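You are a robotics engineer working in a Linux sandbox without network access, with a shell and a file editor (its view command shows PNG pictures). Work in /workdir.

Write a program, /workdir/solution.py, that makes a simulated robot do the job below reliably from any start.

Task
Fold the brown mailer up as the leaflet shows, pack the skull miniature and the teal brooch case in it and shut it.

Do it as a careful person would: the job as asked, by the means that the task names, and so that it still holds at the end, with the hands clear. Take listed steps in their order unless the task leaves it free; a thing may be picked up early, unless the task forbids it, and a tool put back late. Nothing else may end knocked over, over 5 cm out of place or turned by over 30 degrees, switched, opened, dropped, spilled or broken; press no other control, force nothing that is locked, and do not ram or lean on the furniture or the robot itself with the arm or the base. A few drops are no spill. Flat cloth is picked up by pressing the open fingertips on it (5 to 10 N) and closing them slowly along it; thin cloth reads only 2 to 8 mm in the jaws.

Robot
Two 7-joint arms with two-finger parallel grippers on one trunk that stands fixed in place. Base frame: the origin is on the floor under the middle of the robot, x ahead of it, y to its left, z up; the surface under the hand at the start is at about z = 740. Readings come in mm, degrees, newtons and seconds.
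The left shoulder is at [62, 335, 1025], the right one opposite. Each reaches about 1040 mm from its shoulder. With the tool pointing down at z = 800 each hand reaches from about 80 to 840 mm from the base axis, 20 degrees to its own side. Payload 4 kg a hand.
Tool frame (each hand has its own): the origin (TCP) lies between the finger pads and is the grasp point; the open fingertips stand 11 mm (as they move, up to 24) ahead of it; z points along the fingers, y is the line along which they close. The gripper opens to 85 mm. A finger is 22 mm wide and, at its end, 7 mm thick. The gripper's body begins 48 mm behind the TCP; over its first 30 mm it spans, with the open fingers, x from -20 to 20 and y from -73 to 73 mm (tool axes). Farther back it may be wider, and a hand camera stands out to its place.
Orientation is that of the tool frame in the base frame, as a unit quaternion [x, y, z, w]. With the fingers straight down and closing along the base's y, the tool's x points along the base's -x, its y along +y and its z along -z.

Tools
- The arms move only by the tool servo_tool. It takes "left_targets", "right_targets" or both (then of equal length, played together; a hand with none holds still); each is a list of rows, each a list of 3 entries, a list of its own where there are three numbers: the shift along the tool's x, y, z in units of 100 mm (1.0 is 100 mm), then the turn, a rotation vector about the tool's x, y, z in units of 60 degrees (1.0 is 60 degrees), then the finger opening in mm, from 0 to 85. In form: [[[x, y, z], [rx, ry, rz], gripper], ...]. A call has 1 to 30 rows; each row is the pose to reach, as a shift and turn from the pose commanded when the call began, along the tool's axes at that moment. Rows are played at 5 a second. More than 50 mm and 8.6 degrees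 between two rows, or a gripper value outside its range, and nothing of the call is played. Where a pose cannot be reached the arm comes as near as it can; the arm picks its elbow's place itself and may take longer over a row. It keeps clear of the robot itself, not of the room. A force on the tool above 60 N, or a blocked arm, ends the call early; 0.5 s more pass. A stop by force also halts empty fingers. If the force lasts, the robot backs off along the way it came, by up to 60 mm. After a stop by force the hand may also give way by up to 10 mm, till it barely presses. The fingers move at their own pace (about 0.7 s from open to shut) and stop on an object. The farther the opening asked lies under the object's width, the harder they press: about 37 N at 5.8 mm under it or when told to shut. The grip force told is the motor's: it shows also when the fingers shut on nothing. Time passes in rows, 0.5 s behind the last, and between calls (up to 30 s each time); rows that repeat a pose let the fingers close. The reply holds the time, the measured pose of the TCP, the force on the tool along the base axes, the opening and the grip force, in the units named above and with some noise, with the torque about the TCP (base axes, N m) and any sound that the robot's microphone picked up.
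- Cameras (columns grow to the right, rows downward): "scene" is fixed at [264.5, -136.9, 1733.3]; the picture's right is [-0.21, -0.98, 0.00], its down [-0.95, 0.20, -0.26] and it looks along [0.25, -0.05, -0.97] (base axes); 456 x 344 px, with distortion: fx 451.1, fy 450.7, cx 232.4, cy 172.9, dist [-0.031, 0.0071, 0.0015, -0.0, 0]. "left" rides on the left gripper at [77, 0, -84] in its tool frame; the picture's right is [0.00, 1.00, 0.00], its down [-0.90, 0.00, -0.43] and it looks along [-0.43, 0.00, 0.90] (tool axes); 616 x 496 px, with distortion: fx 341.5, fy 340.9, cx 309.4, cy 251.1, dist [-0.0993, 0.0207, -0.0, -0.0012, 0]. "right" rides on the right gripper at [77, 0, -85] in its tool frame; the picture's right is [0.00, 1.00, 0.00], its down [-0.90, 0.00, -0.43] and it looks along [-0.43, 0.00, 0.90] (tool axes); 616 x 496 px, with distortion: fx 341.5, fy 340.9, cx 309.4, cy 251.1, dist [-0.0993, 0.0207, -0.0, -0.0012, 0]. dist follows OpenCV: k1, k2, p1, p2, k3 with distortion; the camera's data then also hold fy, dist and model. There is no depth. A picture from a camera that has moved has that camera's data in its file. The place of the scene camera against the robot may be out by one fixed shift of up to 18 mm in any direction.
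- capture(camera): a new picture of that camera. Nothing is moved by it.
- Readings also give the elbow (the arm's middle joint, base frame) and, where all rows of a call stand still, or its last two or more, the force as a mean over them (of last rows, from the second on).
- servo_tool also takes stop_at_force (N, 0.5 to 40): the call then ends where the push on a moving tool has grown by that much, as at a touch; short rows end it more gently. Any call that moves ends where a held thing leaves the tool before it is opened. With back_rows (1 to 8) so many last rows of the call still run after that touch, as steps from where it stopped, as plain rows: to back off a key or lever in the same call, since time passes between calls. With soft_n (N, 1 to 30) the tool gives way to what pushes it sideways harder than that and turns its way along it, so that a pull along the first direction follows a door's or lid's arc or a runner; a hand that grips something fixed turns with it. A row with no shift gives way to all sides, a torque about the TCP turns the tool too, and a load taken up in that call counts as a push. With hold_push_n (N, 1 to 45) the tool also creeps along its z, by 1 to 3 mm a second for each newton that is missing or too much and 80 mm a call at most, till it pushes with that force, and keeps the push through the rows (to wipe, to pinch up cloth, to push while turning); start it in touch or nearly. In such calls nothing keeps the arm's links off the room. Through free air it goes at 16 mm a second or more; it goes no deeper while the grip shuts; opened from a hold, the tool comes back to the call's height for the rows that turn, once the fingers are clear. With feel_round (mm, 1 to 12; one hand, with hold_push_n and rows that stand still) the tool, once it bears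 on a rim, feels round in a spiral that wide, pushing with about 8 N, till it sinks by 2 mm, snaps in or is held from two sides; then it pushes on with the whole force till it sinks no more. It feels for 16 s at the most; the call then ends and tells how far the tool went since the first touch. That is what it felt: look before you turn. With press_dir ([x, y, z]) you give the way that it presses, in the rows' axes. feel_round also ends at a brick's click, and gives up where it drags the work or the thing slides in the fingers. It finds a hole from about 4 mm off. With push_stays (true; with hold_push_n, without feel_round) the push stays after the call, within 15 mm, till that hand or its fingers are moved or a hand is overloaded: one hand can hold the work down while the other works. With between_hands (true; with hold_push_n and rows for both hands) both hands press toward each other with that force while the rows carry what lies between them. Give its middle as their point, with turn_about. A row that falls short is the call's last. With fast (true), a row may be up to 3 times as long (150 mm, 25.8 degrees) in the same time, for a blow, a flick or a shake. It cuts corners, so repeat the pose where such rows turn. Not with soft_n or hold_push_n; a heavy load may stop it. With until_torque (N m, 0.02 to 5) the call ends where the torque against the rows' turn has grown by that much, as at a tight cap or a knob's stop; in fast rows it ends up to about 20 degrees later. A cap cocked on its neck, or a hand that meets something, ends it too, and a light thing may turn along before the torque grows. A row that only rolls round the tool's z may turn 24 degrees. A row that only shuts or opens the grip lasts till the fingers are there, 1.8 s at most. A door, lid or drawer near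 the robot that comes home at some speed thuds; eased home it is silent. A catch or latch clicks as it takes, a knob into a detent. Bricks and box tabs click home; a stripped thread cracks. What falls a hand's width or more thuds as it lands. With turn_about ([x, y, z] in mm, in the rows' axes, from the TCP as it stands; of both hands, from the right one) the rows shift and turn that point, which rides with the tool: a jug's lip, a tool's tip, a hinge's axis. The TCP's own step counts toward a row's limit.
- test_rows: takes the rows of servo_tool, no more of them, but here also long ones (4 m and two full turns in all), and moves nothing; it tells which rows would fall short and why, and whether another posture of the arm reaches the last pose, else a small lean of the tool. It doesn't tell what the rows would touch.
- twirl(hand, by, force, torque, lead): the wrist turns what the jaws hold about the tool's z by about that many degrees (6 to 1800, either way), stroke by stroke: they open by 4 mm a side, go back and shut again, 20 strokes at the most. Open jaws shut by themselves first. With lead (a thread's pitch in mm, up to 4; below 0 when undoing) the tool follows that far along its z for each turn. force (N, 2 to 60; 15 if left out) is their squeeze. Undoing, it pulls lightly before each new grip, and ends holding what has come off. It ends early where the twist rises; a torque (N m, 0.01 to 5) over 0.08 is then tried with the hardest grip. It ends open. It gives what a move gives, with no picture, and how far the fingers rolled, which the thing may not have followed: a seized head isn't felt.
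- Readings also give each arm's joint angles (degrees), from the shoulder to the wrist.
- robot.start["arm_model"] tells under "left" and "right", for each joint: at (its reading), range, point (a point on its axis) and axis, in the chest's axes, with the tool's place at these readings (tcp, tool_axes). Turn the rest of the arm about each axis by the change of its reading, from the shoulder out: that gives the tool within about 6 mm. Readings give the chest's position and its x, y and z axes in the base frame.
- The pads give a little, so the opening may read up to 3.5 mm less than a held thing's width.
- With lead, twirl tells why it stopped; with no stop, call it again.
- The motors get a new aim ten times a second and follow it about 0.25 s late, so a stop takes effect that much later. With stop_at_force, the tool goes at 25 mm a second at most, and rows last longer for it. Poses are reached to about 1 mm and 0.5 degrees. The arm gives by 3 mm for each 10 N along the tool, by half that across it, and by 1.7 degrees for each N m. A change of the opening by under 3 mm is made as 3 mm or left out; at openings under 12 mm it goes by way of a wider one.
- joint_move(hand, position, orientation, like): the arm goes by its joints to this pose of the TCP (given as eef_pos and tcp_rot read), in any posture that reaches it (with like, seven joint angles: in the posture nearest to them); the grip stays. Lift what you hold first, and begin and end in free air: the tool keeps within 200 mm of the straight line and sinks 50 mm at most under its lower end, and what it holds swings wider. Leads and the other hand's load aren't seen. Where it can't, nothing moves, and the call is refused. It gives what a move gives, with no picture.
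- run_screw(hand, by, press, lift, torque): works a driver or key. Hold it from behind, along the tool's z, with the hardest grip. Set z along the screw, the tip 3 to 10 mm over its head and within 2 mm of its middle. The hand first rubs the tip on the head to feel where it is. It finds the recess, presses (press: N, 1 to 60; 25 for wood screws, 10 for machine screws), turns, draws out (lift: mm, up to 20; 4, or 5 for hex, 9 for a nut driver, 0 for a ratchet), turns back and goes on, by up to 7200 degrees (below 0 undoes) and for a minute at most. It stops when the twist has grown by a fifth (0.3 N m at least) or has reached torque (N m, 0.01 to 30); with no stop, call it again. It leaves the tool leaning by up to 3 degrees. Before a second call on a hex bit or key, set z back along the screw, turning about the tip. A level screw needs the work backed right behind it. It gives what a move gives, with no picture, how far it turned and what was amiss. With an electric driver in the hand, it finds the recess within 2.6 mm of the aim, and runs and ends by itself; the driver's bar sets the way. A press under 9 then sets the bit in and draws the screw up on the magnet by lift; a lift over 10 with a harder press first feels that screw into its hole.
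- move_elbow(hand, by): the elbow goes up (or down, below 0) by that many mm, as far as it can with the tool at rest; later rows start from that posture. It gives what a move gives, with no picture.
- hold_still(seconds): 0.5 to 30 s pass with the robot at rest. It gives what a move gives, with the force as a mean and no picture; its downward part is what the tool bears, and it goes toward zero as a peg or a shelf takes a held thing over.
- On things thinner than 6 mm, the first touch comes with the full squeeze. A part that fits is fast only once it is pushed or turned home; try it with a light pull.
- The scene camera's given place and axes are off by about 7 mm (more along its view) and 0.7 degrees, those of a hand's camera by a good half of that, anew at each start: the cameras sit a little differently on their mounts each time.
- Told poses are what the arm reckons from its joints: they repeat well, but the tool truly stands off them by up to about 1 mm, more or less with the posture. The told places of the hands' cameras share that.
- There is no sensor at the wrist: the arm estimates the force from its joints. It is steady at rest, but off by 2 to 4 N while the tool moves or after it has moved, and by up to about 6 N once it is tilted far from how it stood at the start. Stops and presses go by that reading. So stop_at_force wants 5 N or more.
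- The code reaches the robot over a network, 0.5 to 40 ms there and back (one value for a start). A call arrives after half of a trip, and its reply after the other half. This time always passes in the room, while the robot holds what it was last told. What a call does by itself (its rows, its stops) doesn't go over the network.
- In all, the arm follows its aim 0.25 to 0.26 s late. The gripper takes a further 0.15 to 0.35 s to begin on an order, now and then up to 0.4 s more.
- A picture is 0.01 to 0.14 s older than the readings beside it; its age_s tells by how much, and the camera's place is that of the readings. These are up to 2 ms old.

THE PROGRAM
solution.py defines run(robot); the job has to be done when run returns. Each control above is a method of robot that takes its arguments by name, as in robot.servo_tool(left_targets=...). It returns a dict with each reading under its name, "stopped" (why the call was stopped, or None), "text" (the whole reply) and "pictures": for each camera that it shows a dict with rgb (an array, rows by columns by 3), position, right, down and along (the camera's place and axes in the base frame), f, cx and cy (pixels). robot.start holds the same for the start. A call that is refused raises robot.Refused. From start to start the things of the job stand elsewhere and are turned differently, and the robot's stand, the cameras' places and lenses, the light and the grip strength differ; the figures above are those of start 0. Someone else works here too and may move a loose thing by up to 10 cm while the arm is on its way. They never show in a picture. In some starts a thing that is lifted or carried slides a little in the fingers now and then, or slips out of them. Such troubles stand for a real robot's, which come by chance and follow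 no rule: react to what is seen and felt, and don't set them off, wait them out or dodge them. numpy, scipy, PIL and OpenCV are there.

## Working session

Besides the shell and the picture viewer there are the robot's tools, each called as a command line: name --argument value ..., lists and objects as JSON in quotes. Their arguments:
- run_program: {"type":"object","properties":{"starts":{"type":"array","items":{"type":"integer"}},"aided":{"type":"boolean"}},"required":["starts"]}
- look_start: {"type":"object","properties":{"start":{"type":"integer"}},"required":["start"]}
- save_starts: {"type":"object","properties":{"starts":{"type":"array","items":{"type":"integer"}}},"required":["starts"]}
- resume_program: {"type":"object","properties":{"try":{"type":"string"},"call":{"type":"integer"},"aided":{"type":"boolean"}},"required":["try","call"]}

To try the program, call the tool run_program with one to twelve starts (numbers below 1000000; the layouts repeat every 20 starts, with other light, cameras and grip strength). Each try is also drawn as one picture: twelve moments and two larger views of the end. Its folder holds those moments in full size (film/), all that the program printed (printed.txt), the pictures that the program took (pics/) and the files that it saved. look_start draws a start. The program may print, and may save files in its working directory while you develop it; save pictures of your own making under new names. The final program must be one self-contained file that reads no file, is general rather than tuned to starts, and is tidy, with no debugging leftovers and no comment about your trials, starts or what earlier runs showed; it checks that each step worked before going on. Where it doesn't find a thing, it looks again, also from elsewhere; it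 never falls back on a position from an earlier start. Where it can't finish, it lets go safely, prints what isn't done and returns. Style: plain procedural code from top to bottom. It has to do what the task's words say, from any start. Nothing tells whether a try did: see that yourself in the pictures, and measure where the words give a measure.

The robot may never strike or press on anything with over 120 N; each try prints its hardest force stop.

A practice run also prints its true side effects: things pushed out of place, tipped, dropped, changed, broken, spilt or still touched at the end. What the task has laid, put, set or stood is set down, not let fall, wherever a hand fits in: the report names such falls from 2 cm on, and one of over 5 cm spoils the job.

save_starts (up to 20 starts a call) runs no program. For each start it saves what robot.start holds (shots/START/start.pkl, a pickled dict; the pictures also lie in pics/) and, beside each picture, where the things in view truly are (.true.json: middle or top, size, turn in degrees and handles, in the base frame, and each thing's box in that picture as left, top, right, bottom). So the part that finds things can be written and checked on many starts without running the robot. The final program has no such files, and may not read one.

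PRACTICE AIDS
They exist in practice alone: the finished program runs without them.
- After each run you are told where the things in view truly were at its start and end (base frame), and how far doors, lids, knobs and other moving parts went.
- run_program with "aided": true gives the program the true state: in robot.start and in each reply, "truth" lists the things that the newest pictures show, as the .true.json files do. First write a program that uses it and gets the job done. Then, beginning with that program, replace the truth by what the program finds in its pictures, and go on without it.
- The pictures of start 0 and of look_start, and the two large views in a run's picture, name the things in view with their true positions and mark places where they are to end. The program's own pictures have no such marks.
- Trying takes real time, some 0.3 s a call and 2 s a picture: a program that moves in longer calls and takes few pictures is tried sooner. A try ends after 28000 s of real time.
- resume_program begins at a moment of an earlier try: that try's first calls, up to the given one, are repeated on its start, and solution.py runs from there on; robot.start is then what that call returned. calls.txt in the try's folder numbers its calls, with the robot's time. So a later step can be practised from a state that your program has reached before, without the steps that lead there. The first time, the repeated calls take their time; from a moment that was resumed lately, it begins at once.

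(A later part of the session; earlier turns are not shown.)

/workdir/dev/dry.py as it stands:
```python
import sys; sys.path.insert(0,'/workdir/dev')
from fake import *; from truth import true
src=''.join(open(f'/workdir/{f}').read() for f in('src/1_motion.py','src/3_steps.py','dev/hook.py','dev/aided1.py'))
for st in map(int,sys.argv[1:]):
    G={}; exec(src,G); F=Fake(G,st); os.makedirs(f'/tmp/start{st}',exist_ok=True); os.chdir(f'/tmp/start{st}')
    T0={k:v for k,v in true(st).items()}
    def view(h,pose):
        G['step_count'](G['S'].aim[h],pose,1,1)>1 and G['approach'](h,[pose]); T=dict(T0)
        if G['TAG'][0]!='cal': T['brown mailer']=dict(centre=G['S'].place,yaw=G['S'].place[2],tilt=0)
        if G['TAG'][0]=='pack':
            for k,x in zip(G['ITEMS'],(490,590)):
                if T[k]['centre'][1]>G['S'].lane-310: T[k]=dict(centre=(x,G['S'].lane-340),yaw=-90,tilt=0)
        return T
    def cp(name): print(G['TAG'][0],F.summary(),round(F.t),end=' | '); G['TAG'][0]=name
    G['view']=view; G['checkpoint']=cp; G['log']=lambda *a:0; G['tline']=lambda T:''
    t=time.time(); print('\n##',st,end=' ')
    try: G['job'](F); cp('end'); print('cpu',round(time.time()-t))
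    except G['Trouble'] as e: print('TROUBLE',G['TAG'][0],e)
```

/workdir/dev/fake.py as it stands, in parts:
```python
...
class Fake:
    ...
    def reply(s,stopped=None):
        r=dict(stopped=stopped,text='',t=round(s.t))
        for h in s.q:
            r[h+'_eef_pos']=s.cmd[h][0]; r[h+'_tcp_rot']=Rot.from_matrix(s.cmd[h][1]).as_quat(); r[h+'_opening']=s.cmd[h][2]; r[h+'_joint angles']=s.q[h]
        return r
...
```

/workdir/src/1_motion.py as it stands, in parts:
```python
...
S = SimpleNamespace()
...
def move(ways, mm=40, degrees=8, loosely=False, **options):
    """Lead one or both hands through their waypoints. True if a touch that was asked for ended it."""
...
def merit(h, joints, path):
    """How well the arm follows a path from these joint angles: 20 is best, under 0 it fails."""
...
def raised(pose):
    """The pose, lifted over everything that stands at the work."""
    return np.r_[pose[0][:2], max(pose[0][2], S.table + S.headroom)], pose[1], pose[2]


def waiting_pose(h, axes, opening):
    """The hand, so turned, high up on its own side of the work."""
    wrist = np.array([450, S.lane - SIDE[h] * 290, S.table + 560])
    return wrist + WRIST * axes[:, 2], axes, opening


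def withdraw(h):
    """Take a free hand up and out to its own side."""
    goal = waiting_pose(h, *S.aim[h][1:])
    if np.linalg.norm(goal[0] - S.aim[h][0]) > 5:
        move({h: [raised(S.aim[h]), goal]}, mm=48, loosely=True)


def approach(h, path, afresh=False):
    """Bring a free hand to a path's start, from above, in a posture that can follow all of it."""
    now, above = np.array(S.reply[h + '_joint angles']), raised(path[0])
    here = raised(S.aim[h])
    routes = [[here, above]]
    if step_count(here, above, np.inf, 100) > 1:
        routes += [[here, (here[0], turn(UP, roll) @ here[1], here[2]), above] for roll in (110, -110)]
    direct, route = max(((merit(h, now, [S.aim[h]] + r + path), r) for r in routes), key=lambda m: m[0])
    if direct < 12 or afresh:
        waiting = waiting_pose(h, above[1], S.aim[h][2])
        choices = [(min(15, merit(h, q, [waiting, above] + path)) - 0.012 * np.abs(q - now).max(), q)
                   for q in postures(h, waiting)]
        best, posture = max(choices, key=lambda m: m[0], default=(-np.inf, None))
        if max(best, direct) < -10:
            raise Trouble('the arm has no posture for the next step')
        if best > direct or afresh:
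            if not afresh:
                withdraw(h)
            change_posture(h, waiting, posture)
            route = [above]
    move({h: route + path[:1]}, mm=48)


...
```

```bash
cd /workdir; time python dev/dry.py 15 12 6 9 2>&1 | tail -20; cat dev/model.py dev/cam.py dev/truth.py dev/sheet.py
```

```text
## 15   J 0 | cal l:16(j7) r:11(j5) Jr wall 106 36 | items r:19(j5) Jrr wall 60 65 | slide l:27(j4) r:11(j5) J 83 | bw1 l:14(j6) r:23(j4) Jrr wall 84 130 | bw2 l:27(j4) J 154 | fw l:-2(j7) r:16(j5) Jrrl wall 79 212 | push l:32(j5) r:18(j7) Jr 228 | earsL l:14(j4) Jl 253 | earsR l:16(j5) r:14(j6) Jl 289 | nudge r:16(j6) J 299 | rollR l:33(j4) r:25(j5) J 325 | rollL l:15(j5) r:20(j5) J 368 | pack l:32(j5) r:18(j5) J 407 | wings l:16(j6) r:19(j6) Jrl 468 | hold l:18(j5) r:18(j6) J 477 |  clicks 0
shut l:18(j5) r:24(j6) Jll 513 | cpu 8

## 12   J 0 | cal l:16(j7) r:11(j5) Jr wall 105 36 | items r:19(j5) Jrr wall 60 66 | slide l:23(j4) r:17(j5) J 109 | bw1 l:13(j6) r:23(j4) Jrr wall 83 157 | bw2 l:26(j6) J 180 | fw l:-4(j7) r:16(j5) Jrrl wall 79 239 | push l:32(j5) r:18(j7) Jr 254 | earsL l:14(j4) Jl 279 | earsR l:16(j5) r:14(j6) Jl 315 | nudge r:16(j6) J 325 | rollR l:33(j4) r:25(j5) J 351 | rollL l:15(j5) r:20(j5) J 394 | pack l:32(j5) r:15(j5) J 433 | wings l:16(j6) r:19(j6) Jrl 494 | hold l:18(j5) r:18(j6) J 503 |  clicks 0
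shut l:18(j5) r:24(j6) Jll 539 | cpu 8

## 6   J 0 | cal l:10(j7) r:11(j5) Jr 32 | items r:13(j7) Jr 54 | slide l:30(j4) r:11(j7) Jr 84 | bw1 l:8(j6) r:9(j7) Jrrl 132 | bw2 l:31(j4) J 156 | fw l:27(j4) r:-1(j5) Jrr 203 | push l:42(j7) r:20(j5) Jr 216 | earsL l:16(j4) Jl 245 | earsR l:17(j5) r:14(j4) Jlr 286 | nudge r:16(j6) J 297 | rollR l:32(j5) r:12(j5) J 323 | rollL l:16(j5) r:14(j5) J 366 | pack l:34(j5) r:15(j5) Jrr 418 | wings l:17(j6) r:19(j5) Jrl 479 | hold l:28(j5) r:19(j5) J 488 |  clicks 0
shut l:22(j7) r:19(j5) Jll 527 | cpu 10

## 9   J 0 | cal l:23(j7) r:11(j5) Jr wall 90 35 | items r:19(j5) Jrr wall 55 65 | slide l:27(j4) r:12(j5) J 82 | bw1 l:15(j6) r:25(j4) Jrr wall 74 130 | bw2 l:27(j4) J 153 | fw l:6(j7) r:17(j5) Jrrl wall 74 211 | push l:32(j5) r:20(j7) Jr 226 | earsL l:13(j6) Jl 252 | earsR l:16(j5) r:15(j6) Jl 287 | nudge r:18(j6) J 298 | rollR l:32(j4) r:25(j5) J 324 | rollL l:15(j5) r:20(j5) J 367 | pack l:32(j5) r:19(j5) J 406 | wings l:16(j5) r:20(j6) Jrll 471 | hold l:16(j5) r:19(j6) J 480 |  clicks 0
shut l:16(j5) r:26(j6) Jll 516 | cpu 8
import numpy as np, cv2, pickle
from scipy.spatial.transform import Rotation as Rot
from lib import turn, frame, tip, unit
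TH=2.8
def mir(p): return [(-u,v) for u,v in p][::-1]
def sym(p): return p+mir(p)
EAR=[(80,54),(123,54),(125.5,57),(125.5,90),(102,106),(80,106)]
WING=[(71.5,111),(80,112.5),(90,117.5),(100,125.5),(110,138),(120,154),(120,185),(71.5,201.5)]
PAN={'floor':(None,None,None,sym([(83.2,-51.5),(83.2,51.5)])),
 'FW':('floor',(0,-51.5),(-1,0),sym([(80,-108.7),(80,-51.5)])),
 'BW':('floor',(0,51.5),(1,0),sym([(80,51.5),(80,109.5)])),
 'L':('BW',(0,109.5),(1,0),sym([(71.5,109.5),(71.5,208.9)])),
 'TF':('L',(0,208.9),(1,0),sym([(67,208.9),(67,240),(61,254),(47,260)]))}
for s,n in((1,'R'),(-1,'L')):
    f=(lambda p:p) if s>0 else mir
    PAN[n+'FE']=('FW',(80*s,0),(0,-s),f([(u,-v) for u,v in EAR][::-1]))
    PAN[n+'BE']=('BW',(80*s,0),(0,-s),f(EAR))
    PAN[n+'LW']=('L',(71.5*s,0),(0,-s),f(WING))
    PAN[n+'OW']=('floor',(83.2*s,0),(0,-s),f([(83.2,-52.5),(141.3,-52.5),(141.3,52.5),(83.2,52.5)]))
    PAN[n+'WT']=(n+'OW',(141.3*s,0),(0,-s),f([(141.3,-48.5),(148.2,-48.5),(148.2,48.5),(141.3,48.5)]))
    PAN[n+'IW']=(n+'WT',(148.2*s,0),(0,-s),f([(148.2,-48),(202.2,-45),(202.2,45),(148.2,48)]))
def panel_poses(ang):
    T={}
    for n,(par,piv,ax,poly) in PAN.items():
        if par is None: T[n]=(np.eye(3),np.array([0,0,TH/2])); continue
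        R0,t0=T[par]; R=turn([ax[0],ax[1],0],ang.get(n,0)+1e-9); p=np.array([*piv,0.])
        T[n]=(R0@R,t0+R0@(p-R@p))
    return T
def hull_pts(poly,hx,d=3):
    poly=np.array(poly,float); o=[]
    for a,b in zip(poly,np.roll(poly,-1,0)):
        for f in np.linspace(0,1,max(2,int(np.linalg.norm(b-a)/d)+1)):
            for x in np.linspace(-hx,hx,max(2,int(2*hx/d/1.3)+1)): o.append([x,*(a+(b-a)*f)])
    return np.array(o)
def bar(a,b,r):
    a=np.array(a,float);b=np.array(b,float);t=unit(b-a)*r;n=np.array([t[1],-t[0]])
    return [a-t,a+n,b+n,b+t,b-n,a-n]
def cyl(r,z0,z1,d=8):
    return np.array([[r*np.cos(t),r*np.sin(t),z] for t in np.linspace(0,6.283,int(6.283*r/d)) for z in np.linspace(z0,z1,int(abs(z1-z0)/d)+2)])
_G={}
def gripper(g):
    g=round(g)
    if g in _G: return _G[g]
    t=tip(g); y=g/2; P={}
    th=(85-g)/85*0.8; dr=np.array([30.6+31.5*np.cos(th)+3.76*np.sin(th),-83.5+31.5*np.sin(th)-3.76*np.cos(th)])
    one={'pad':hull_pts([(y,t),(y+7.5,t),(y+7.5,t-37.5),(y,t-37.5)],11,2),
     'fol':hull_pts([(y+7.5,t-6),(y+13,t-22),(y+20,t-38),(y+32,t-48),(y+32,t-56),(y+2,t-50),(y+2,t-37)],12),
     'link':np.vstack([hull_pts(bar((y+25.5,t-51),dr,7),11,4),hull_pts(bar((13.2,-77.5),(y+7.5,t-44.5),6),19.5,4),hull_pts(bar((30.6,-83.5),dr,7),11,4)])}
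    for k,v in one.items(): P[k+'+']=v; P[k+'-']=v*[1,-1,1]
    P['palm']=hull_pts([(-15,-48),(15,-48),(38,-78),(-38,-78)],20,4)
    P['base']=cyl(38,-78,-150,5)
    c=hull_pts([(-14,0),(14,0),(14,-28),(-14,-28)],14,5)@turn([0,1,0],-25.5).T+[77,0,-84]
    P['cam']=np.vstack([c,hull_pts([(-8,-105),(8,-105),(8,-112),(-8,-112)],20,5)+[55,0,0]])
    P['wrist']=np.vstack([cyl(46,-150,-350),hull_pts([(-48,-150),(48,-150),(48,-190),(-48,-190)],22,8)+[58,0,0]])
    _G[g]=P; return P
def sdf2(poly,q):
    poly=np.array(poly,float); d=np.full(len(q),1e9); ins=np.ones(len(q),bool)
    for a,b in zip(poly,np.roll(poly,-1,0)):
        e=b-a; w=q-a; t=np.clip(w@e/(e@e),0,1); d=np.minimum(d,np.linalg.norm(w-t[:,None]*e,axis=1)); ins&=(e[0]*w[:,1]-e[1]*w[:,0])>=-1e-6
    return np.where(ins,-d,d)
def clearance(pose,ang,lim=6,other=None):
    """pose in box frame -> list of (dist, gripper part, panel)"""
    p,R,g=pose; T=panel_poses(ang); out=[]
    for k,pts in gripper(g).items():
        X=pts@R.T+p
        if X[:,2].min()<lim: out.append((round(X[:,2].min(),1),k,'table'))
        for n,(Rp,tp) in T.items():
            q=(X-tp)@Rp; m=np.abs(q[:,2])<lim+TH
            if not m.any(): continue
            q=q[m]; d2=sdf2(PAN[n][3],q[:,:2]); dz=np.abs(q[:,2])-TH/2
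            d=np.hypot(np.maximum(d2,0),np.maximum(dz,0))+np.minimum(np.maximum(d2,dz),0)
            if d.min()<lim: out.append((round(d.min(),1),k,n))
    if other is not None:
        from scipy.spatial import cKDTree
        A=np.vstack(list(gripper(g).values()))@R.T+p; B=np.vstack(list(gripper(other[2]).values()))@other[1].T+other[0]
        d=cKDTree(A).query(B)[0].min()
        if d<40: out.append((round(d,1),'hand','hand'))
    return sorted(out)
def show(cl):
    best={}
    for d,k,n in cl: best.setdefault((k[:-1] if k[-1] in'+-' and k[:3]!='pad' else k,n),d)
    return ' '.join(f'{k}/{n}:{d:g}' for (k,n),d in best.items())
def draw(poses,ang,views=((20,30),(90,10),(0,89)),sc=1.1,size=(420,380),ctr=(0,0,70)):
    T=panel_poses(ang); ims=[]
    for az,el in views:
        V=turn([1,0,0],el-90)@turn([0,0,1],-az); im=np.full((size[1],size[0],3),255,np.uint8); items=[]
        pr=lambda X:((X-ctr)@V.T)
        px=lambda Y:np.c_[size[0]/2+Y[:,0]*sc,size[1]/2-Y[:,1]*sc].astype(np.int32)
        for n,(Rp,tp) in T.items():
            Y=pr(np.c_[np.array(PAN[n][3]),np.zeros(len(PAN[n][3]))]@Rp.T+tp); cv2.polylines(im,[px(Y)],True,(30,90,160),1,cv2.LINE_AA)
        for (p,R,g),col in zip(poses,((0,130,0),(160,0,0))):
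            for k,pts in gripper(g).items():
                cv2.polylines(im,[cv2.convexHull(px(pr(pts@R.T+p)))],True,(0,0,255) if k[:3]=='pad' else col,1,cv2.LINE_AA)
        ims.append(im)
    return np.hstack(ims)
# ---- arm
AM=pickle.load(open('/workdir/shots/0/start.pkl','rb'))['arm_model']
def fk(h,q):
    m=AM[h]; R=np.eye(3); t=np.zeros(3); ax=[];pt=[]
    for i in range(7):
        a=np.array(m['axis'][i]);p=np.array(m['point'][i]); ax.append(R@a); pt.append(R@p+t)
        Ri=Rot.from_rotvec(unit(a)*np.radians(q[i]-m['at'][i])).as_matrix(); t=t+R@(p-Ri@p); R=R@Ri
    o=np.array([0,0,1024.8])
    return R@m['tcp']+t+o, R@np.array(m['tool_axes']).T, np.array(ax), np.array(pt)+o
def ik(h,p,R,q,n=30,pull=None):
    q=np.array(q,float); rg=np.array(AM[h]['range'])
    for it in range(n):
        p0,R0,ax,pt=fk(h,q); e=np.r_[(p-p0)/300,Rot.from_matrix(R@R0.T).as_rotvec()]
        if np.linalg.norm(e)<1e-3 and pull is None: break
        J=np.vstack([np.cross(ax,p0-pt).T/300,ax.T]); w=np.ones(7)
        for _ in range(3):
            Jw=J*w; Ji=Jw.T@np.linalg.inv(Jw@Jw.T+1e-3*np.eye(6)); dq=np.degrees(Ji@e)
            if pull is not None and it<n-5: dq=dq+(np.eye(7)-Ji@Jw)@(w*pull(q))
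            dq*=min(1,15/max(1e-9,np.abs(dq).max())); bad=((q+dq<rg[:,0])|(q+dq>rg[:,1]))&(w>0)
            if not bad.any(): break
            w[bad]=0
        q=np.clip(q+dq,rg[:,0],rg[:,1])
    p0,R0,ax,pt=fk(h,q)
    return q,np.linalg.norm(p-p0)+np.degrees(Rot.from_matrix(R@R0.T).magnitude()),pt[3]
def postures(h,p,R,n=40,seed=0):
    """IK solutions near joint3=0 for both wrist flips"""
    rs=np.random.RandomState(seed); out={}
    pull=lambda q:np.array([0,0,-0.3*q[2],0,0,0,0])
    for i in range(n):
        q=np.array([rs.uniform(-30,40),45,0,80,rs.uniform(-170,170),rs.uniform(-100,100),rs.uniform(-170,170)])
        q,e,el=ik(h,p,R,q,50,pull)
        if e<1 and q[1]>0:
            k=(q[5]>0,q[4]>0 and abs(q[4])>120,q[6]>0 and abs(q[6])>120)
            if k not in out or abs(q[2])<abs(out[k][0][2]): out[k]=(q,el)
    return list(out.values())
import numpy as np, cv2
def project(pic,P):
    d=np.asarray(P,float)-pic['position']
    z=d@pic['along']; z=np.where(z>1,z,np.nan)
    x=d@pic['right']/z; y=d@pic['down']/z
    k1,k2,p1,p2,k3=pic['dist']; r2=x*x+y*y; r2=np.where(r2<2.2,r2,np.nan)
    f=1+k1*r2+k2*r2*r2+k3*r2**3
    u=pic['f']*(x*f+2*p1*x*y+p2*(r2+2*x*x))+pic['cx']; v=pic['fy']*(y*f+p1*(r2+2*y*y)+2*p2*x*y)+pic['cy']
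    return np.stack([u,v],-1)
def ortho(pic,c,yaw,ur,vr,res,z=742.):
    a=np.radians(yaw); U=np.array([np.cos(a),np.sin(a),0]); V=np.array([-np.sin(a),np.cos(a),0])
    u,v=np.meshgrid(np.arange(ur[0],ur[1],res),np.arange(vr[1],vr[0],-res))
    P=np.array([c[0],c[1],z])+u[...,None]*U+v[...,None]*V
    m=np.nan_to_num(project(pic,P),nan=-9).astype(np.float32)
    return cv2.remap(pic['rgb'],m[...,0],m[...,1],cv2.INTER_CUBIC)
import json,glob,pickle,numpy as np
def true(s):
    T={}
    for f in glob.glob(f'/workdir/shots/{s}/pics/*.true.json'):
        for t in json.load(open(f))['things']: T[t['name']]=t
    return T
def load(s): return pickle.load(open(f'/workdir/shots/{s}/start.pkl','rb'))
import sys,glob,cv2,numpy as np,os
# usage: sheet.py [run] [pattern] [cols] [scale] [crop x0,y0,x1,y1] [slice a:b:c]
a=sys.argv[1:]+['']*6
run=sorted(glob.glob('/workdir/runs/*'),key=lambda p:int(os.path.basename(p).split('_')[0]))[-1] if a[0] in('','-') else glob.glob('/workdir/runs/'+a[0]+'*')[0]
fs=sorted(glob.glob(run+'/'+(a[1] or 's*.png'))); cols=int(a[2] or 4); sc=float(a[3] or 1)
if a[5]: fs=fs[slice(*[int(x) if x else None for x in a[5].split(':')])]
ims=[]
for f in fs:
    im=cv2.imread(f)
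    if a[4] and a[4]!='-': x0,y0,x1,y1=map(int,a[4].split(',')); im=im[y0:y1,x0:x1]
    im=cv2.resize(im,None,fx=sc,fy=sc,interpolation=cv2.INTER_CUBIC if sc>1 else cv2.INTER_AREA)
    if ims: im=cv2.resize(im,ims[0].shape[1::-1])
    cv2.putText(im,os.path.basename(f)[:-4],(3,14),0,0.5,(0,255,255),1); ims.append(im)
while len(ims)%cols: ims.append(ims[0]*0)
cv2.imwrite('/workdir/view/s.png',np.vstack([np.hstack(ims[i:i+cols]) for i in range(0,len(ims),cols)])); print(run,len(fs))
real	0m34.182s
user	0m33.415s
sys	0m0.156s
```

View /workdir/start0/pics/000_scene.png

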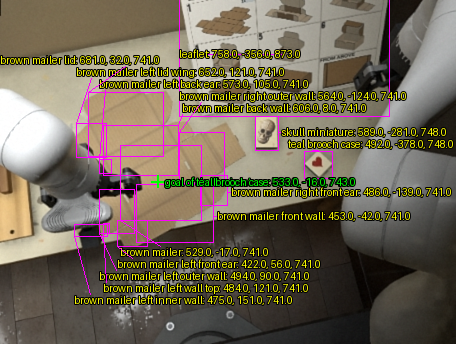

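```bash
cd /workdir; python - <<'E'
import re
s=open('src/1_motion.py').read()
old=s[s.index('def withdraw(h):'):s.index('def approach(')]
new='''def withdraw(h):
    """Take a free hand up and out to its own side, as far as the arm goes with ease."""
    here, (place, axes, opening) = raised(S.aim[h]), waiting_pose(h, *S.aim[h][1:])
    if np.linalg.norm(place - S.aim[h][0]) > 5:
        joints = np.array(S.reply[h + '_joint angles'])
        goals = [(place + f * (here[0] - place) * (1, 1, 0), axes, opening) for f in (0, 0.25, 0.5, 0.75)]
        goal = max(goals, key=lambda g: min(3, merit(h, joints, [S.aim[h], here, g])))
        move({h: [here, goal]}, mm=48, loosely=True)


'''
s=s.replace(old,new); open('src/1_motion.py','w').write(s)
E
python dev/dry.py 15 12 6 9 2 2>&1 | tail -20
```

```text
## 15   J 0 | cal l:16(j7) r:11(j5) Jr wall 106 36 | items r:20(j5) Jrr wall 94 64 | slide l:27(j4) r:11(j5) J 82 | bw1 l:14(j6) r:23(j4) Jrr wall 104 129 | bw2 l:27(j4) J 152 | fw l:8(j7) r:16(j5) Jrrl wall 107 210 | push l:32(j5) r:18(j7) Jr 226 | earsL l:14(j4) Jl 251 | earsR l:16(j5) r:14(j6) Jl 287 | nudge r:16(j6) J 297 | rollR l:33(j4) r:25(j5) J 323 | rollL l:15(j5) r:20(j5) J 366 | pack l:32(j5) r:18(j5) J 405 | wings l:16(j6) r:19(j6) Jrl 466 | hold l:18(j5) r:18(j6) J 475 |  clicks 0
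shut l:18(j5) r:24(j6) Jll 511 | cpu 8

## 12   J 0 | cal l:16(j7) r:11(j5) Jr wall 105 36 | items r:20(j5) Jrr wall 94 66 | slide l:23(j4) r:17(j5) J 109 | bw1 l:13(j6) r:23(j4) Jrr wall 104 155 | bw2 l:26(j6) J 179 | fw l:6(j7) r:16(j5) Jrrl wall 107 237 | push l:32(j5) r:18(j7) Jr 252 | earsL l:14(j4) Jl 277 | earsR l:16(j5) r:14(j6) Jl 313 | nudge r:16(j6) J 323 | rollR l:33(j4) r:25(j5) J 349 | rollL l:15(j5) r:20(j5) J 392 | pack l:32(j5) r:15(j5) J 431 | wings l:16(j6) r:19(j6) Jrl 492 | hold l:18(j5) r:18(j6) J 501 |  clicks 0
shut l:18(j5) r:24(j6) Jll 537 | cpu 8

## 6   J 0 | cal l:10(j7) r:11(j5) Jr 32 | items r:13(j7) Jr 54 | slide l:30(j4) r:11(j7) Jr 84 | bw1 l:8(j6) r:9(j7) Jrrl 132 | bw2 l:31(j4) J 156 | fw l:27(j4) r:-1(j5) Jrr 203 | push l:42(j7) r:20(j5) Jr 216 | earsL l:16(j4) Jl 245 | earsR l:17(j5) r:14(j4) Jlr 286 | nudge r:16(j6) J 297 | rollR l:32(j5) r:12(j5) J 323 | rollL l:16(j5) r:14(j5) J 366 | pack l:34(j5) r:15(j5) Jrr 418 | wings l:17(j6) r:19(j5) Jrl 479 | hold l:28(j5) r:19(j5) J 488 |  clicks 0
shut l:22(j7) r:19(j5) Jll 527 | cpu 9

## 9   J 0 | cal l:23(j7) r:11(j5) Jr wall 90 35 | items r:20(j5) Jrr wall 81 64 | slide l:27(j4) r:12(j5) J 82 | bw1 l:15(j6) r:25(j4) Jrr wall 94 128 | bw2 l:27(j4) J 152 | fw l:6(j7) r:17(j5) Jrrl wall 103 210 | push l:32(j5) r:20(j7) Jr 225 | earsL l:13(j6) Jl 250 | earsR l:16(j5) r:15(j6) Jl 286 | nudge r:18(j6) J 297 | rollR l:32(j4) r:25(j5) J 323 | rollL l:15(j5) r:20(j5) J 365 | pack l:32(j5) r:19(j5) J 405 | wings l:16(j5) r:20(j6) Jrll 470 | hold l:16(j5) r:19(j6) J 479 |  clicks 0
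shut l:16(j5) r:26(j6) Jll 515 | cpu 8

## 2   J 0 | cal l:16(j7) r:11(j5) Jr wall 90 36 | items r:20(j5) Jrr wall 81 63 | slide l:22(j4) r:12(j5) J 79 | bw1 l:14(j6) r:25(j4) Jrr wall 94 126 | bw2 l:24(j6) J 149 | fw l:3(j7) r:17(j5) Jrrl wall 103 207 | push l:32(j5) r:20(j7) Jr 222 | earsL l:13(j6) Jl 248 | earsR l:16(j5) r:15(j6) Jl 283 | nudge r:18(j6) J 294 | rollR l:32(j4) r:25(j5) J 320 | rollL l:15(j5) r:20(j5) J 363 | pack l:32(j5) r:19(j5) J 402 | wings l:15(j6) r:20(j6) Jrl 463 | hold l:18(j5) r:19(j6) J 472 |  clicks 0
shut l:17(j5) r:26(j6) Jll 508 | cpu 8
```

```bash
cd /workdir; cat src/1_motion.py src/3_steps.py dev/hook.py dev/aided1.py > solution.py
```

```text
(no output)
```

run_program --starts '[15,12,6,9]' --aided true

```text
start 15: the program ran to its end; ended at 20 s after 12 calls; force stops 0; side effects: none; picture: runs/045_start15/film.png
truly, at the start (base frame, mm): brown mailer middle [591.0, 65.0, 741.0], turned -80.0 degrees; skull miniature middle [518.0, -284.0, 748.0], turned -144.0 degrees; brown mailer inside top [594.0, 66.0, 743.0], turned -80.0 degrees; teal brooch case middle [501.0, -114.0, 748.0], turned -95.0 degrees; brown mailer left front ear middle [495.0, 152.0, 741.0], turned to -0.0 degrees (shut 90.0, open 0.0); brown mailer left wall top middle [565.0, 208.0, 741.0], turned to -0.0 degrees (shut 90.0, open 0.0); brown mailer left outer wall middle [571.0, 176.0, 741.0], turned to -0.0 degrees (shut 90.0, open 0.0); brown mailer left inner wall middle [559.0, 239.0, 741.0], turned to -0.0 degrees (shut 90.0, open 0.0); brown mailer front wall middle [512.0, 51.0, 741.0], turned to 0.0 degrees (shut 90.0, open 0.0); brown mailer left back ear middle [650.0, 180.0, 741.0], turned to 0.0 degrees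 (shut 90.0, open 0.0); press platen middle [598.0, 355.0, 761.0], turned 0.0 degrees; brown mailer back wall middle [670.0, 79.0, 741.0], turned to -0.0 degrees (shut 90.0, open 0.0); leaflet middle [802.0, -325.0, 873.0], turned -90.0 degrees; brown mailer right inner wall middle [622.0, -109.0, 741.0], turned to -0.0 degrees (shut 90.0, open 0.0); brown mailer left lid wing middle [731.0, 185.0, 741.0], turned to 0.0 degrees (shut 90.0, open 0.0); brown mailer right wall top middle [616.0, -78.0, 741.0], turned to -0.0 degrees (shut 90.0, open 0.0)
truly, at the end (base frame, mm): brown mailer middle [591.0, 65.0, 741.0], turned -80.0 degrees; skull miniature middle [518.0, -284.0, 748.0], turned -144.0 degrees; brown mailer inside top [594.0, 66.0, 743.0], turned -80.0 degrees; teal brooch case middle [501.0, -114.0, 748.0], turned -95.0 degrees; brown mailer left inner wall middle [559.0, 239.0, 741.0], turned to -0.0 degrees (shut 90.0, open 0.0); brown mailer left front ear middle [495.0, 152.0, 741.0], turned to -0.0 degrees (shut 90.0, open 0.0); brown mailer left wall top middle [565.0, 208.0, 741.0], turned to -0.0 degrees (shut 90.0, open 0.0); brown mailer left outer wall middle [571.0, 176.0, 741.0], turned to -0.0 degrees (shut 90.0, open 0.0); press platen middle [598.0, 355.0, 761.0], turned 0.0 degrees; brown mailer right front ear middle [531.0, -50.0, 741.0], turned to -0.0 degrees (shut 90.0, open 0.0); brown mailer left back ear middle [650.0, 180.0, 741.0], turned to 0.0 degrees (shut 90.0, open 0.0); brown mailer front wall middle [512.0, 51.0, 741.0], turned to 0.0 degrees (shut 90.0, open 0.0); brown mailer right inner wall middle [622.0, -109.0, 741.0], turned to -0.0 degrees (shut 90.0, open 0.0); brown mailer right wall top middle [616.0,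 -78.0, 741.0], turned to -0.0 degrees (shut 90.0, open 0.0); brown mailer right outer wall middle [610.0, -46.0, 741.0], turned to -0.0 degrees (shut 90.0, open 0.0); brown mailer back wall middle [670.0, 79.0, 741.0], turned to -0.0 degrees (shut 90.0, open 0.0)
truly, parts that move: brown mailer left front ear turns from 90 (shut) to 0 (open) degrees: -0 at the start, -0 to -0 on the way, -0 at the end; brown mailer left wall top turns from 90 (shut) to 0 (open) degrees: -0 at the start, -0 to -0 on the way, -0 at the end; brown mailer left outer wall turns from 90 (shut) to 0 (open) degrees: -0 at the start, -0 to -0 on the way, -0 at the end; brown mailer left inner wall turns from 90 (shut) to 0 (open) degrees: -0 at the start, -0 to -0 on the way, -0 at the end; brown mailer front wall turns from 90 (shut) to 0 (open) degrees: 0 at the start, 0 to 0 on the way, 0 at the end; brown mailer left back ear turns from 90 (shut) to 0 (open) degrees: 0 at the start, 0 to 0 on the way, 0 at the end; brown mailer back wall turns from 90 (shut) to 0 (open) degrees: -0 at the start, -0 to -0 on the way, -0 at the end; brown mailer right inner wall turns from 90 (shut) to 0 (open) degrees: -0 at the start, -0 to -0 on the way, -0 at the end
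cal lution.py", line 751, in run
    try: job(robot)
         ~~~^^^^^^^
  File "solution.py", line 757, in job
    checkpoint('cal'); T=calib('left'); calib('right')
                                        ~~~~~^^^^^^^^^
  File "solution.py", line 716, in calib
    approach(h,P,h=='right')
    ~~~~~~~~^^^^^^^^^^^^^^^^
  File "solution.py", line 308, in approach
    change_posture(h, waiting, posture)
    ~~~~~~~~~~~~~~^^^^^^^^^^^^^^^^^^^^^
  File "solution.py", line 322, in change_posture
    raise Trouble('the arm did not reach its posture')
<run_path>.Trouble: the arm did not reach its posture

start 12: the program ran to its end; ended at 22 s after 12 calls; force stops 0; side effects: none; picture: runs/045_start12/film.png
truly, at the start (base frame, mm): brown mailer middle [593.0, 97.0, 741.0], turned 153.0 degrees; skull miniature middle [555.0, -234.0, 748.0], turned -17.0 degrees; brown mailer inside top [592.0, 93.0, 743.0], turned 153.0 degrees; teal brooch case middle [462.0, -343.0, 748.0], turned -7.0 degrees; brown mailer right front ear middle [538.0, 214.0, 741.0], turned to -0.0 degrees (shut 90.0, open 0.0); brown mailer right wall top middle [464.0, 163.0, 741.0], turned to -0.0 degrees (shut 90.0, open 0.0); brown mailer right outer wall middle [493.0, 148.0, 741.0], turned to -0.0 degrees (shut 90.0, open 0.0); brown mailer right inner wall middle [436.0, 177.0, 741.0], turned to -0.0 degrees (shut 90.0, open 0.0); brown mailer front wall middle [630.0, 168.0, 741.0], turned to 0.0 degrees (shut 90.0, open 0.0); brown mailer right back ear middle [466.0, 73.0, 741.0], turned to 0.0 degrees (shut 90.0, open 0.0); press platen middle [598.0, 355.0, 761.0], turned 0.0 degrees; brown mailer back wall middle [557.0, 25.0, 741.0], turned to -0.0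 degrees (shut 90.0, open 0.0); brown mailer right lid wing middle [438.0, -3.0, 741.0], turned to 0.0 degrees (shut 90.0, open 0.0); brown mailer tuck flap middle [487.0, -112.0, 741.0], turned to -0.0 degrees (shut 90.0, open 0.0); brown mailer left front ear middle [721.0, 121.0, 741.0], turned to -0.0 degrees (shut 90.0, open 0.0); brown mailer left outer wall middle [694.0, 46.0, 741.0], turned to -0.0 degrees (shut 90.0, open 0.0)
truly, at the end (base frame, mm): brown mailer middle [593.0, 97.0, 741.0], turned 153.0 degrees; skull miniature middle [555.0, -234.0, 748.0], turned -17.0 degrees; brown mailer inside top [592.0, 93.0, 743.0], turned 153.0 degrees; teal brooch case middle [462.0, -343.0, 748.0], turned -7.0 degrees; brown mailer right front ear middle [538.0, 214.0, 741.0], turned to -0.0 degrees (shut 90.0, open 0.0); brown mailer right inner wall middle [436.0, 177.0, 741.0], turned to -0.0 degrees (shut 90.0, open 0.0); brown mailer right wall top middle [464.0, 163.0, 741.0], turned to -0.0 degrees (shut 90.0, open 0.0); brown mailer right outer wall middle [493.0, 148.0, 741.0], turned to -0.0 degrees (shut 90.0, open 0.0); press platen middle [598.0, 355.0, 761.0], turned 0.0 degrees; brown mailer tuck flap middle [487.0, -112.0, 741.0], turned to -0.0 degrees (shut 90.0, open 0.0); brown mailer right back ear middle [466.0, 73.0, 741.0], turned to 0.0 degrees (shut 90.0, open 0.0); brown mailer front wall middle [630.0, 168.0, 741.0], turned to 0.0 degrees (shut 90.0, open 0.0); brown mailer lid middle [521.0, -45.0, 741.0], turned to -0.0 degrees (shut 90.0, open 0.0); brown mailer right lid wing middle [438.0, -3.0, 741.0], turned to 0.0 degrees (shut 90.0, open 0.0); brown mailer left lid wing middle [604.0, -88.0, 741.0], turned to 0.0 degrees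 (shut 90.0, open 0.0); brown mailer back wall middle [557.0, 25.0, 741.0], turned to -0.0 degrees (shut 90.0, open 0.0)
truly, parts that move: brown mailer right front ear turns from 90 (shut) to 0 (open) degrees: -0 at the start, -0 to -0 on the way, -0 at the end; brown mailer right wall top turns from 90 (shut) to 0 (open) degrees: -0 at the start, -0 to -0 on the way, -0 at the end; brown mailer right outer wall turns from 90 (shut) to 0 (open) degrees: -0 at the start, -0 to -0 on the way, -0 at the end; brown mailer right inner wall turns from 90 (shut) to 0 (open) degrees: -0 at the start, -0 to -0 on the way, -0 at the end; brown mailer front wall turns from 90 (shut) to 0 (open) degrees: 0 at the start, 0 to 0 on the way, 0 at the end; brown mailer right back ear turns from 90 (shut) to 0 (open) degrees: 0 at the start, 0 to 0 on the way, 0 at the end; brown mailer back wall turns from 90 (shut) to 0 (open) degrees: -0 at the start, -0 to -0 on the way, -0 at the end; brown mailer right lid wing turns from 90 (shut) to 0 (open) degrees: 0 at the start, 0 to 0 on the way, 0 at the end
cal lution.py", line 751, in run
    try: job(robot)
         ~~~^^^^^^^
  File "solution.py", line 757, in job
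    checkpoint('cal'); T=calib('left'); calib('right')
                                        ~~~~~^^^^^^^^^
  File "solution.py", line 716, in calib
    approach(h,P,h=='right')
    ~~~~~~~~^^^^^^^^^^^^^^^^
  File "solution.py", line 308, in approach
    change_posture(h, waiting, posture)
    ~~~~~~~~~~~~~~^^^^^^^^^^^^^^^^^^^^^
  File "solution.py", line 322, in change_posture
    raise Trouble('the arm did not reach its posture')
<run_path>.Trouble: the arm did not reach its posture

start 6: the program ran to its end; ended at 65 s after 34 calls; force stops 1, the hardest at 60 N; side effects: skull miniature is still touched; picture: runs/045_start6/film.png
truly, at the start (base frame, mm): brown mailer middle [514.0, -21.0, 741.0], turned -78.0 degrees; skull miniature middle [500.0, -289.0, 748.0], turned 171.0 degrees; brown mailer inside top [518.0, -20.0, 743.0], turned -78.0 degrees; teal brooch case middle [468.0, -408.0, 748.0], turned 24.0 degrees; leaflet middle [721.0, -416.0, 873.0], turned -96.0 degrees; brown mailer left front ear middle [415.0, 63.0, 741.0], turned to -0.0 degrees (shut 90.0, open 0.0); brown mailer front wall middle [435.0, -37.0, 741.0], turned to 0.0 degrees (shut 90.0, open 0.0); brown mailer left outer wall middle [491.0, 89.0, 741.0], turned to -0.0 degrees (shut 90.0, open 0.0); brown mailer left wall top middle [484.0, 121.0, 741.0], turned to -0.0 degrees (shut 90.0, open 0.0); brown mailer right front ear middle [457.0, -137.0, 741.0], turned to -0.0 degrees (shut 90.0, open 0.0); brown mailer left inner wall middle [478.0, 152.0, 741.0], turned to -0.0 degrees (shut 90.0, open 0.0); brown mailer left back ear middle [570.0, 95.0, 741.0], turned to 0.0 degrees (shut 90.0, open 0.0); brown mailer right outer wall middle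 [536.0, -131.0, 741.0], turned to -0.0 degrees (shut 90.0, open 0.0); brown mailer back wall middle [593.0, -5.0, 741.0], turned to -0.0 degrees (shut 90.0, open 0.0); brown mailer right wall top middle [543.0, -163.0, 741.0], turned to -0.0 degrees (shut 90.0, open 0.0); brown mailer right inner wall middle [549.0, -194.0, 741.0], turned to -0.0 degrees (shut 90.0, open 0.0)
truly, at the end (base frame, mm): brown mailer middle [514.0, -21.0, 741.0], turned -78.0 degrees; skull miniature middle [562.0, -365.0, 748.0], turned 165.0 degrees; brown mailer inside top [518.0, -20.0, 743.0], turned -78.0 degrees; teal brooch case middle [468.0, -408.0, 748.0], turned 24.0 degrees; leaflet middle [721.0, -416.0, 873.0], turned -96.0 degrees; brown mailer right inner wall middle [549.0, -194.0, 741.0], turned to -0.0 degrees (shut 90.0, open 0.0); brown mailer right wall top middle [543.0, -163.0, 741.0], turned to -0.0 degrees (shut 90.0, open 0.0); brown mailer right outer wall middle [536.0, -131.0, 741.0], turned to -0.0 degrees (shut 90.0, open 0.0); brown mailer left inner wall middle [478.0, 152.0, 741.0], turned to -0.0 degrees (shut 90.0, open 0.0); brown mailer right front ear middle [457.0, -137.0, 741.0], turned to -0.0 degrees (shut 90.0, open 0.0); brown mailer right back ear middle [612.0, -105.0, 741.0], turned to 0.0 degrees (shut 90.0, open 0.0); press platen middle [598.0, 255.0, 761.0], turned 0.0 degrees; brown mailer left wall top middle [484.0, 121.0, 741.0], turned to -0.0 degrees (shut 90.0, open 0.0); brown mailer left outer wall middle [491.0, 89.0, 741.0], turned to -0.0 degrees (shut 90.0, open 0.0); brown mailer left back ear middle [570.0, 95.0, 741.0], turned to 0.0 degrees (shut 90.0, open 0.0); brown mailer right lid wing middle [689.0, -80.0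, 741.0], turned to 0.0 degrees (shut 90.0, open 0.0)
truly, parts that move: brown mailer left front ear turns from 90 (shut) to 0 (open) degrees: -0 at the start, -0 to -0 on the way, -0 at the end; brown mailer front wall turns from 90 (shut) to 0 (open) degrees: 0 at the start, 0 to 0 on the way, 0 at the end; brown mailer left outer wall turns from 90 (shut) to 0 (open) degrees: -0 at the start, -0 to -0 on the way, -0 at the end; brown mailer left wall top turns from 90 (shut) to 0 (open) degrees: -0 at the start, -0 to -0 on the way, -0 at the end; brown mailer right front ear turns from 90 (shut) to 0 (open) degrees: -0 at the start, -0 to -0 on the way, -0 at the end; brown mailer left inner wall turns from 90 (shut) to 0 (open) degrees: -0 at the start, -0 to -0 on the way, -0 at the end; brown mailer left back ear turns from 90 (shut) to 0 (open) degrees: 0 at the start, 0 to 0 on the way, 0 at the end; brown mailer right outer wall turns from 90 (shut) to 0 (open) degrees: -0 at the start, -0 to -0 on the way, -0 at the end
items b(robot)
         ~~~^^^^^^^
  File "solution.py", line 765, in job
    park(I[k],*ITEMS[k][:2],sp); I[k]=(*sp,SQUARE)
    ~~~~^^^^^^^^^^^^^^^^^^^^^^^
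  File "solution.py", line 733, in park
    move({h:[P(42,0),P(7.5,0)]}); jaws(h,width+22); move({h:[P(110,width+22)]})
    ~~~~^^^^^^^^^^^^^^^^^^^^^^^^
  File "solution.py", line 182, in move
    raise Trouble('the arm was stopped: ' + stopped)
<run_path>.Trouble: the arm was stopped: stopped in row 12 (right hand): the force on the tool passed its limit at 60 N (the readings are from after the stop); the commanded pose is now the measured one

start 9: the program ran to its end; ended at 52 s after 26 calls; force stops 0; side effects: none; picture: runs/045_start9/film.png
truly, at the start (base frame, mm): brown mailer middle [534.0, 51.0, 741.0], turned -64.0 degrees; skull miniature middle [509.0, -217.0, 748.0], turned -139.0 degrees; brown mailer inside top [538.0, 53.0, 743.0], turned -64.0 degrees; teal brooch case middle [616.0, -231.0, 748.0], turned 44.0 degrees; brown mailer left wall top middle [471.0, 181.0, 741.0], turned to -0.0 degrees (shut 90.0, open 0.0); brown mailer left outer wall middle [485.0, 152.0, 741.0], turned to -0.0 degrees (shut 90.0, open 0.0); brown mailer left back ear middle [561.0, 178.0, 741.0], turned to 0.0 degrees (shut 90.0, open 0.0); brown mailer left inner wall middle [457.0, 210.0, 741.0], turned to -0.0 degrees (shut 90.0, open 0.0); brown mailer left front ear middle [418.0, 109.0, 741.0], turned to -0.0 degrees (shut 90.0, open 0.0); brown mailer left lid wing middle [637.0, 204.0, 741.0], turned to 0.0 degrees (shut 90.0, open 0.0); brown mailer back wall middle [607.0, 86.0, 741.0], turned to -0.0 degrees (shut 90.0, open 0.0); brown mailer front wall middle [462.0, 16.0, 741.0], turned to 0.0 degrees (shut 90.0, open 0.0); brown mailer lid middle [678.0, 120.0, 741.0], turned to -0.0 degrees (shut 90.0, open 0.0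); brown mailer right front ear middle [508.0, -76.0, 741.0], turned to -0.0 degrees (shut 90.0, open 0.0); press platen middle [598.0, 405.0, 761.0], turned 0.0 degrees; brown mailer right inner wall middle [611.0, -108.0, 741.0], turned to -0.0 degrees (shut 90.0, open 0.0)
truly, at the end (base frame, mm): brown mailer middle [534.0, 51.0, 741.0], turned -64.0 degrees; skull miniature middle [509.0, -217.0, 748.0], turned -139.0 degrees; brown mailer inside top [538.0, 53.0, 743.0], turned -64.0 degrees; teal brooch case middle [616.0, -231.0, 748.0], turned 44.0 degrees; brown mailer left inner wall middle [457.0, 210.0, 741.0], turned to -0.0 degrees (shut 90.0, open 0.0); brown mailer left wall top middle [471.0, 181.0, 741.0], turned to -0.0 degrees (shut 90.0, open 0.0); brown mailer left outer wall middle [485.0, 152.0, 741.0], turned to -0.0 degrees (shut 90.0, open 0.0); brown mailer left back ear middle [561.0, 178.0, 741.0], turned to 0.0 degrees (shut 90.0, open 0.0); brown mailer left front ear middle [418.0, 109.0, 741.0], turned to -0.0 degrees (shut 90.0, open 0.0); brown mailer left lid wing middle [637.0, 204.0, 741.0], turned to 0.0 degrees (shut 90.0, open 0.0); brown mailer right front ear middle [508.0, -76.0, 741.0], turned to -0.0 degrees (shut 90.0, open 0.0); press platen middle [598.0, 405.0, 761.0], turned 0.0 degrees; brown mailer back wall middle [607.0, 86.0, 741.0], turned to -0.0 degrees (shut 90.0, open 0.0); brown mailer right inner wall middle [611.0, -108.0, 741.0], turned to -0.0 degrees (shut 90.0, open 0.0); brown mailer front wall middle [462.0, 16.0, 741.0], turned to 0.0 degrees (shut 90.0, open 0.0); brown mailer right wall top middle [597.0, -79.0, 741.0], turned to -0.0 degrees (shut 90.0, open 0.0)
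truly, parts that move: brown mailer left wall top turns from 90 (shut) to 0 (open) degrees: -0 at the start, -0 to -0 on the way, -0 at the end; brown mailer left outer wall turns from 90 (shut) to 0 (open) degrees: -0 at the start, -0 to -0 on the way, -0 at the end; brown mailer left back ear turns from 90 (shut) to 0 (open) degrees: 0 at the start, 0 to 0 on the way, 0 at the end; brown mailer left inner wall turns from 90 (shut) to 0 (open) degrees: -0 at the start, -0 to -0 on the way, -0 at the end; brown mailer left front ear turns from 90 (shut) to 0 (open) degrees: -0 at the start, -0 to -0 on the way, -0 at the end; brown mailer left lid wing turns from 90 (shut) to 0 (open) degrees: 0 at the start, 0 to 0 on the way, 0 at the end; brown mailer back wall turns from 90 (shut) to 0 (open) degrees: -0 at the start, -0 to -0 on the way, -0 at the end; brown mailer front wall turns from 90 (shut) to 0 (open) degrees: 0 at the start, 0 to 0 on the way, 0 at the end
items e=joints.tolist(),
              ~~~~~~~~~~~~~~~~~~^^^^^^^^^^^^^^^^^^^^^^^^^^^^^^^^^^^^^^^^^^^^^^^^^^^^^^^^^
                                 orientation=Rotation.from_matrix(pose[1]).as_quat().tolist())
                                 ^^^^^^^^^^^^^^^^^^^^^^^^^^^^^^^^^^^^^^^^^^^^^^^^^^^^^^^^^^^^^
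  File "solution.py", line 668, in call
    r=f(**kw); s.n+=1
           ~~~~~~~~~~~~^^
Refused: it found no way there; nothing moved
```

```bash
cd /workdir; for d in $(ls -d runs/* | tail -4); do echo "#### $d"; cut -c1-220 $d/log.txt; done
```

```text
#### runs/045_start12
== cal call 0 t 0.0 clock 0
  ! 12 ['the right upper arm leant on something, up to 63 N', 'hardest press of base, trunk or arm so far: 63 N', 'stops so far: 1', 'stopped (right hand): the arm was blocked (upper arm on something outside); the comman
t: 21.8
left_eef_pos: [476.1, 239.7, 1001.6]
left_tcp_rot: [0.991, 0.006, 0.042, 0.129]
left_contact_force: [1.1, 1.3, 1.1]
left_ft_torque: [-0.29, 0.29, 0.18]
left_opening: 85.0
left_finger_force: 0.0
left_joint angles: [7.4, 14.3, 7.4, 100.7, -19.0, 61.3, 7.7]
left_elbow: [164.9, 321.9, 1432.0]
right_eef_pos: [461.6, -127.7, 1042.8]
right_tcp_rot: [0.671, 0.662, 0.276, -0.187]
right_contact_force: [-0.7, -0.4, -0.3]
right_ft_torque: [0.12, -0.25, -0.01]
right_opening: 85.0
right_finger_force: 0.1
right_joint angles: [-49.1, 29.0, -73.2, 105.3, -8.4, 45.6, 77.2]
right_elbow: [183.2, -487.0, 1396.1]
the right upper arm leant on something, up to 63 N
chest position: [0.1, -0.1, 1024.9]
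chest axes: [[1.0, 0.0, 0.0], [0.0, 1.0, 0.0], [0.0, 0.0, 1.0]]
hardest press of base, trunk or arm so far: 63 N
stops so far: 1
stopped (right hand): the arm was blocked (upper arm on something outside); the commanded pose is now the measured one
#### runs/045_start15
== cal call 0 t 0.0 clock 0
  ! 12 ['the right upper arm leant on something, up to 66 N', 'hardest press of base, trunk or arm so far: 66 N', 'stops so far: 1', 'stopped (right hand): the arm was blocked (upper arm on something outside); the comman
t: 19.8
left_eef_pos: [476.2, 240.0, 1001.0]
left_tcp_rot: [0.991, 0.005, 0.043, 0.129]
left_contact_force: [-0.3, 1.0, 1.5]
left_ft_torque: [-0.29, 0.09, 0.17]
left_opening: 85.3
left_finger_force: 0.0
left_joint angles: [7.4, 14.3, 7.6, 100.9, -19.2, 61.2, 8.1]
left_elbow: [165.0, 321.8, 1432.0]
right_eef_pos: [480.7, -133.0, 1041.9]
right_tcp_rot: [0.254, 0.902, 0.339, -0.088]
right_contact_force: [0.0, 0.4, -1.2]
right_ft_torque: [-0.01, 0.37, -0.13]
right_opening: 85.3
right_finger_force: 0.0
right_joint angles: [-41.8, 32.9, -63.5, 97.2, -12.4, 54.9, 140.4]
right_elbow: [221.0, -485.9, 1380.9]
the right upper arm leant on something, up to 66 N
chest position: [0.0, 0.1, 1024.8]
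chest axes: [[1.0, 0.0, 0.0], [0.0, 1.0, 0.0], [0.0, 0.0, 1.0]]
head pan, tilt: [-9.0, 55.6]
hardest press of base, trunk or arm so far: 66 N
stops so far: 1
stopped (right hand): the arm was blocked (upper arm on something outside); the commanded pose is now the measured one
#### runs/045_start6
== cal call 0 t 0.0 clock 0
== items call 20 t 36.7 clock 38
  ! 34 ['stops so far: 1, the hardest at 60 N', 'stopped in row 12 (right hand): the force on the tool passed its limit at 60 N (the readings are from after the stop); the commanded pose is now the m']
t: 65.3
left_eef_pos: [476.4, 239.5, 1001.7]
left_tcp_rot: [0.991, 0.007, 0.044, 0.13]
left_contact_force: [0.7, 1.0, 2.0]
left_ft_torque: [-0.16, 0.13, -0.2]
left_opening: 85.1
left_finger_force: 0.0
left_joint angles: [17.1, 14.5, 19.7, 101.2, -22.5, 62.2, 11.1]
left_elbow: [164.0, 303.9, 1431.9]
right_eef_pos: [586.7, -376.1, 782.3]
right_tcp_rot: [0.003, 0.996, 0.001, 0.084]
right_contact_force: [-1.9, -0.9, 1.8]
right_ft_torque: [0.21, -0.26, -0.07]
right_opening: 0.0
right_finger_force: 14.3
right_joint angles: [18.5, 47.4, 38.7, 100.7, -49.2, 39.4, -133.5]
right_elbow: [357.9, -236.8, 1307.0]
right joints allow a turn about the tool's z of: [50.0, -360.0]
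chest position: [0.1, -0.1, 1025.0]
chest axes: [[1.0, 0.0, 0.0001], [0.0, 1.0, 0.0], [-0.0001, 0.0, 1.0]]
stops so far: 1, the hardest at 60 N
stopped in row 12 (right hand): the force on the tool passed its limit at 60 N (the readings are from after the stop); the commanded pose is now the measured one
#### runs/045_start9
== cal call 0 t 0.0 clock 0
== items call 20 t 45.0 clock 44
t: 51.8
left_eef_pos: [475.9, 240.1, 1001.6]
left_tcp_rot: [0.99, 0.006, 0.043, 0.131]
left_contact_force: [1.4, 1.4, 0.6]
left_ft_torque: [-0.14, 0.21, -0.03]
left_opening: 85.1
left_finger_force: 0.0
left_joint angles: [-1.1, 14.5, -3.0, 100.6, -16.2, 60.4, 5.0]
left_elbow: [165.1, 336.9, 1431.9]
right_eef_pos: [451.0, -263.4, 994.5]
right_tcp_rot: [0.0, 0.996, -0.088, 0.0]
right_contact_force: [-0.4, 2.4, 1.7]
right_ft_torque: [-0.31, -0.04, -0.03]
right_opening: 85.1
right_finger_force: 0.0
right_joint angles: [-14.2, 22.5, -43.7, 96.1, -154.7, -73.8, -36.4]
right_elbow: [210.1, -375.9, 1415.1]
right joints allow a turn about the tool's z of: [150.0, -250.0]
chest position: [-0.1, -0.1, 1024.8]
chest axes: [[1.0, 0.0, 0.0], [0.0, 1.0, 0.0], [0.0, 0.0, 1.0]]
```

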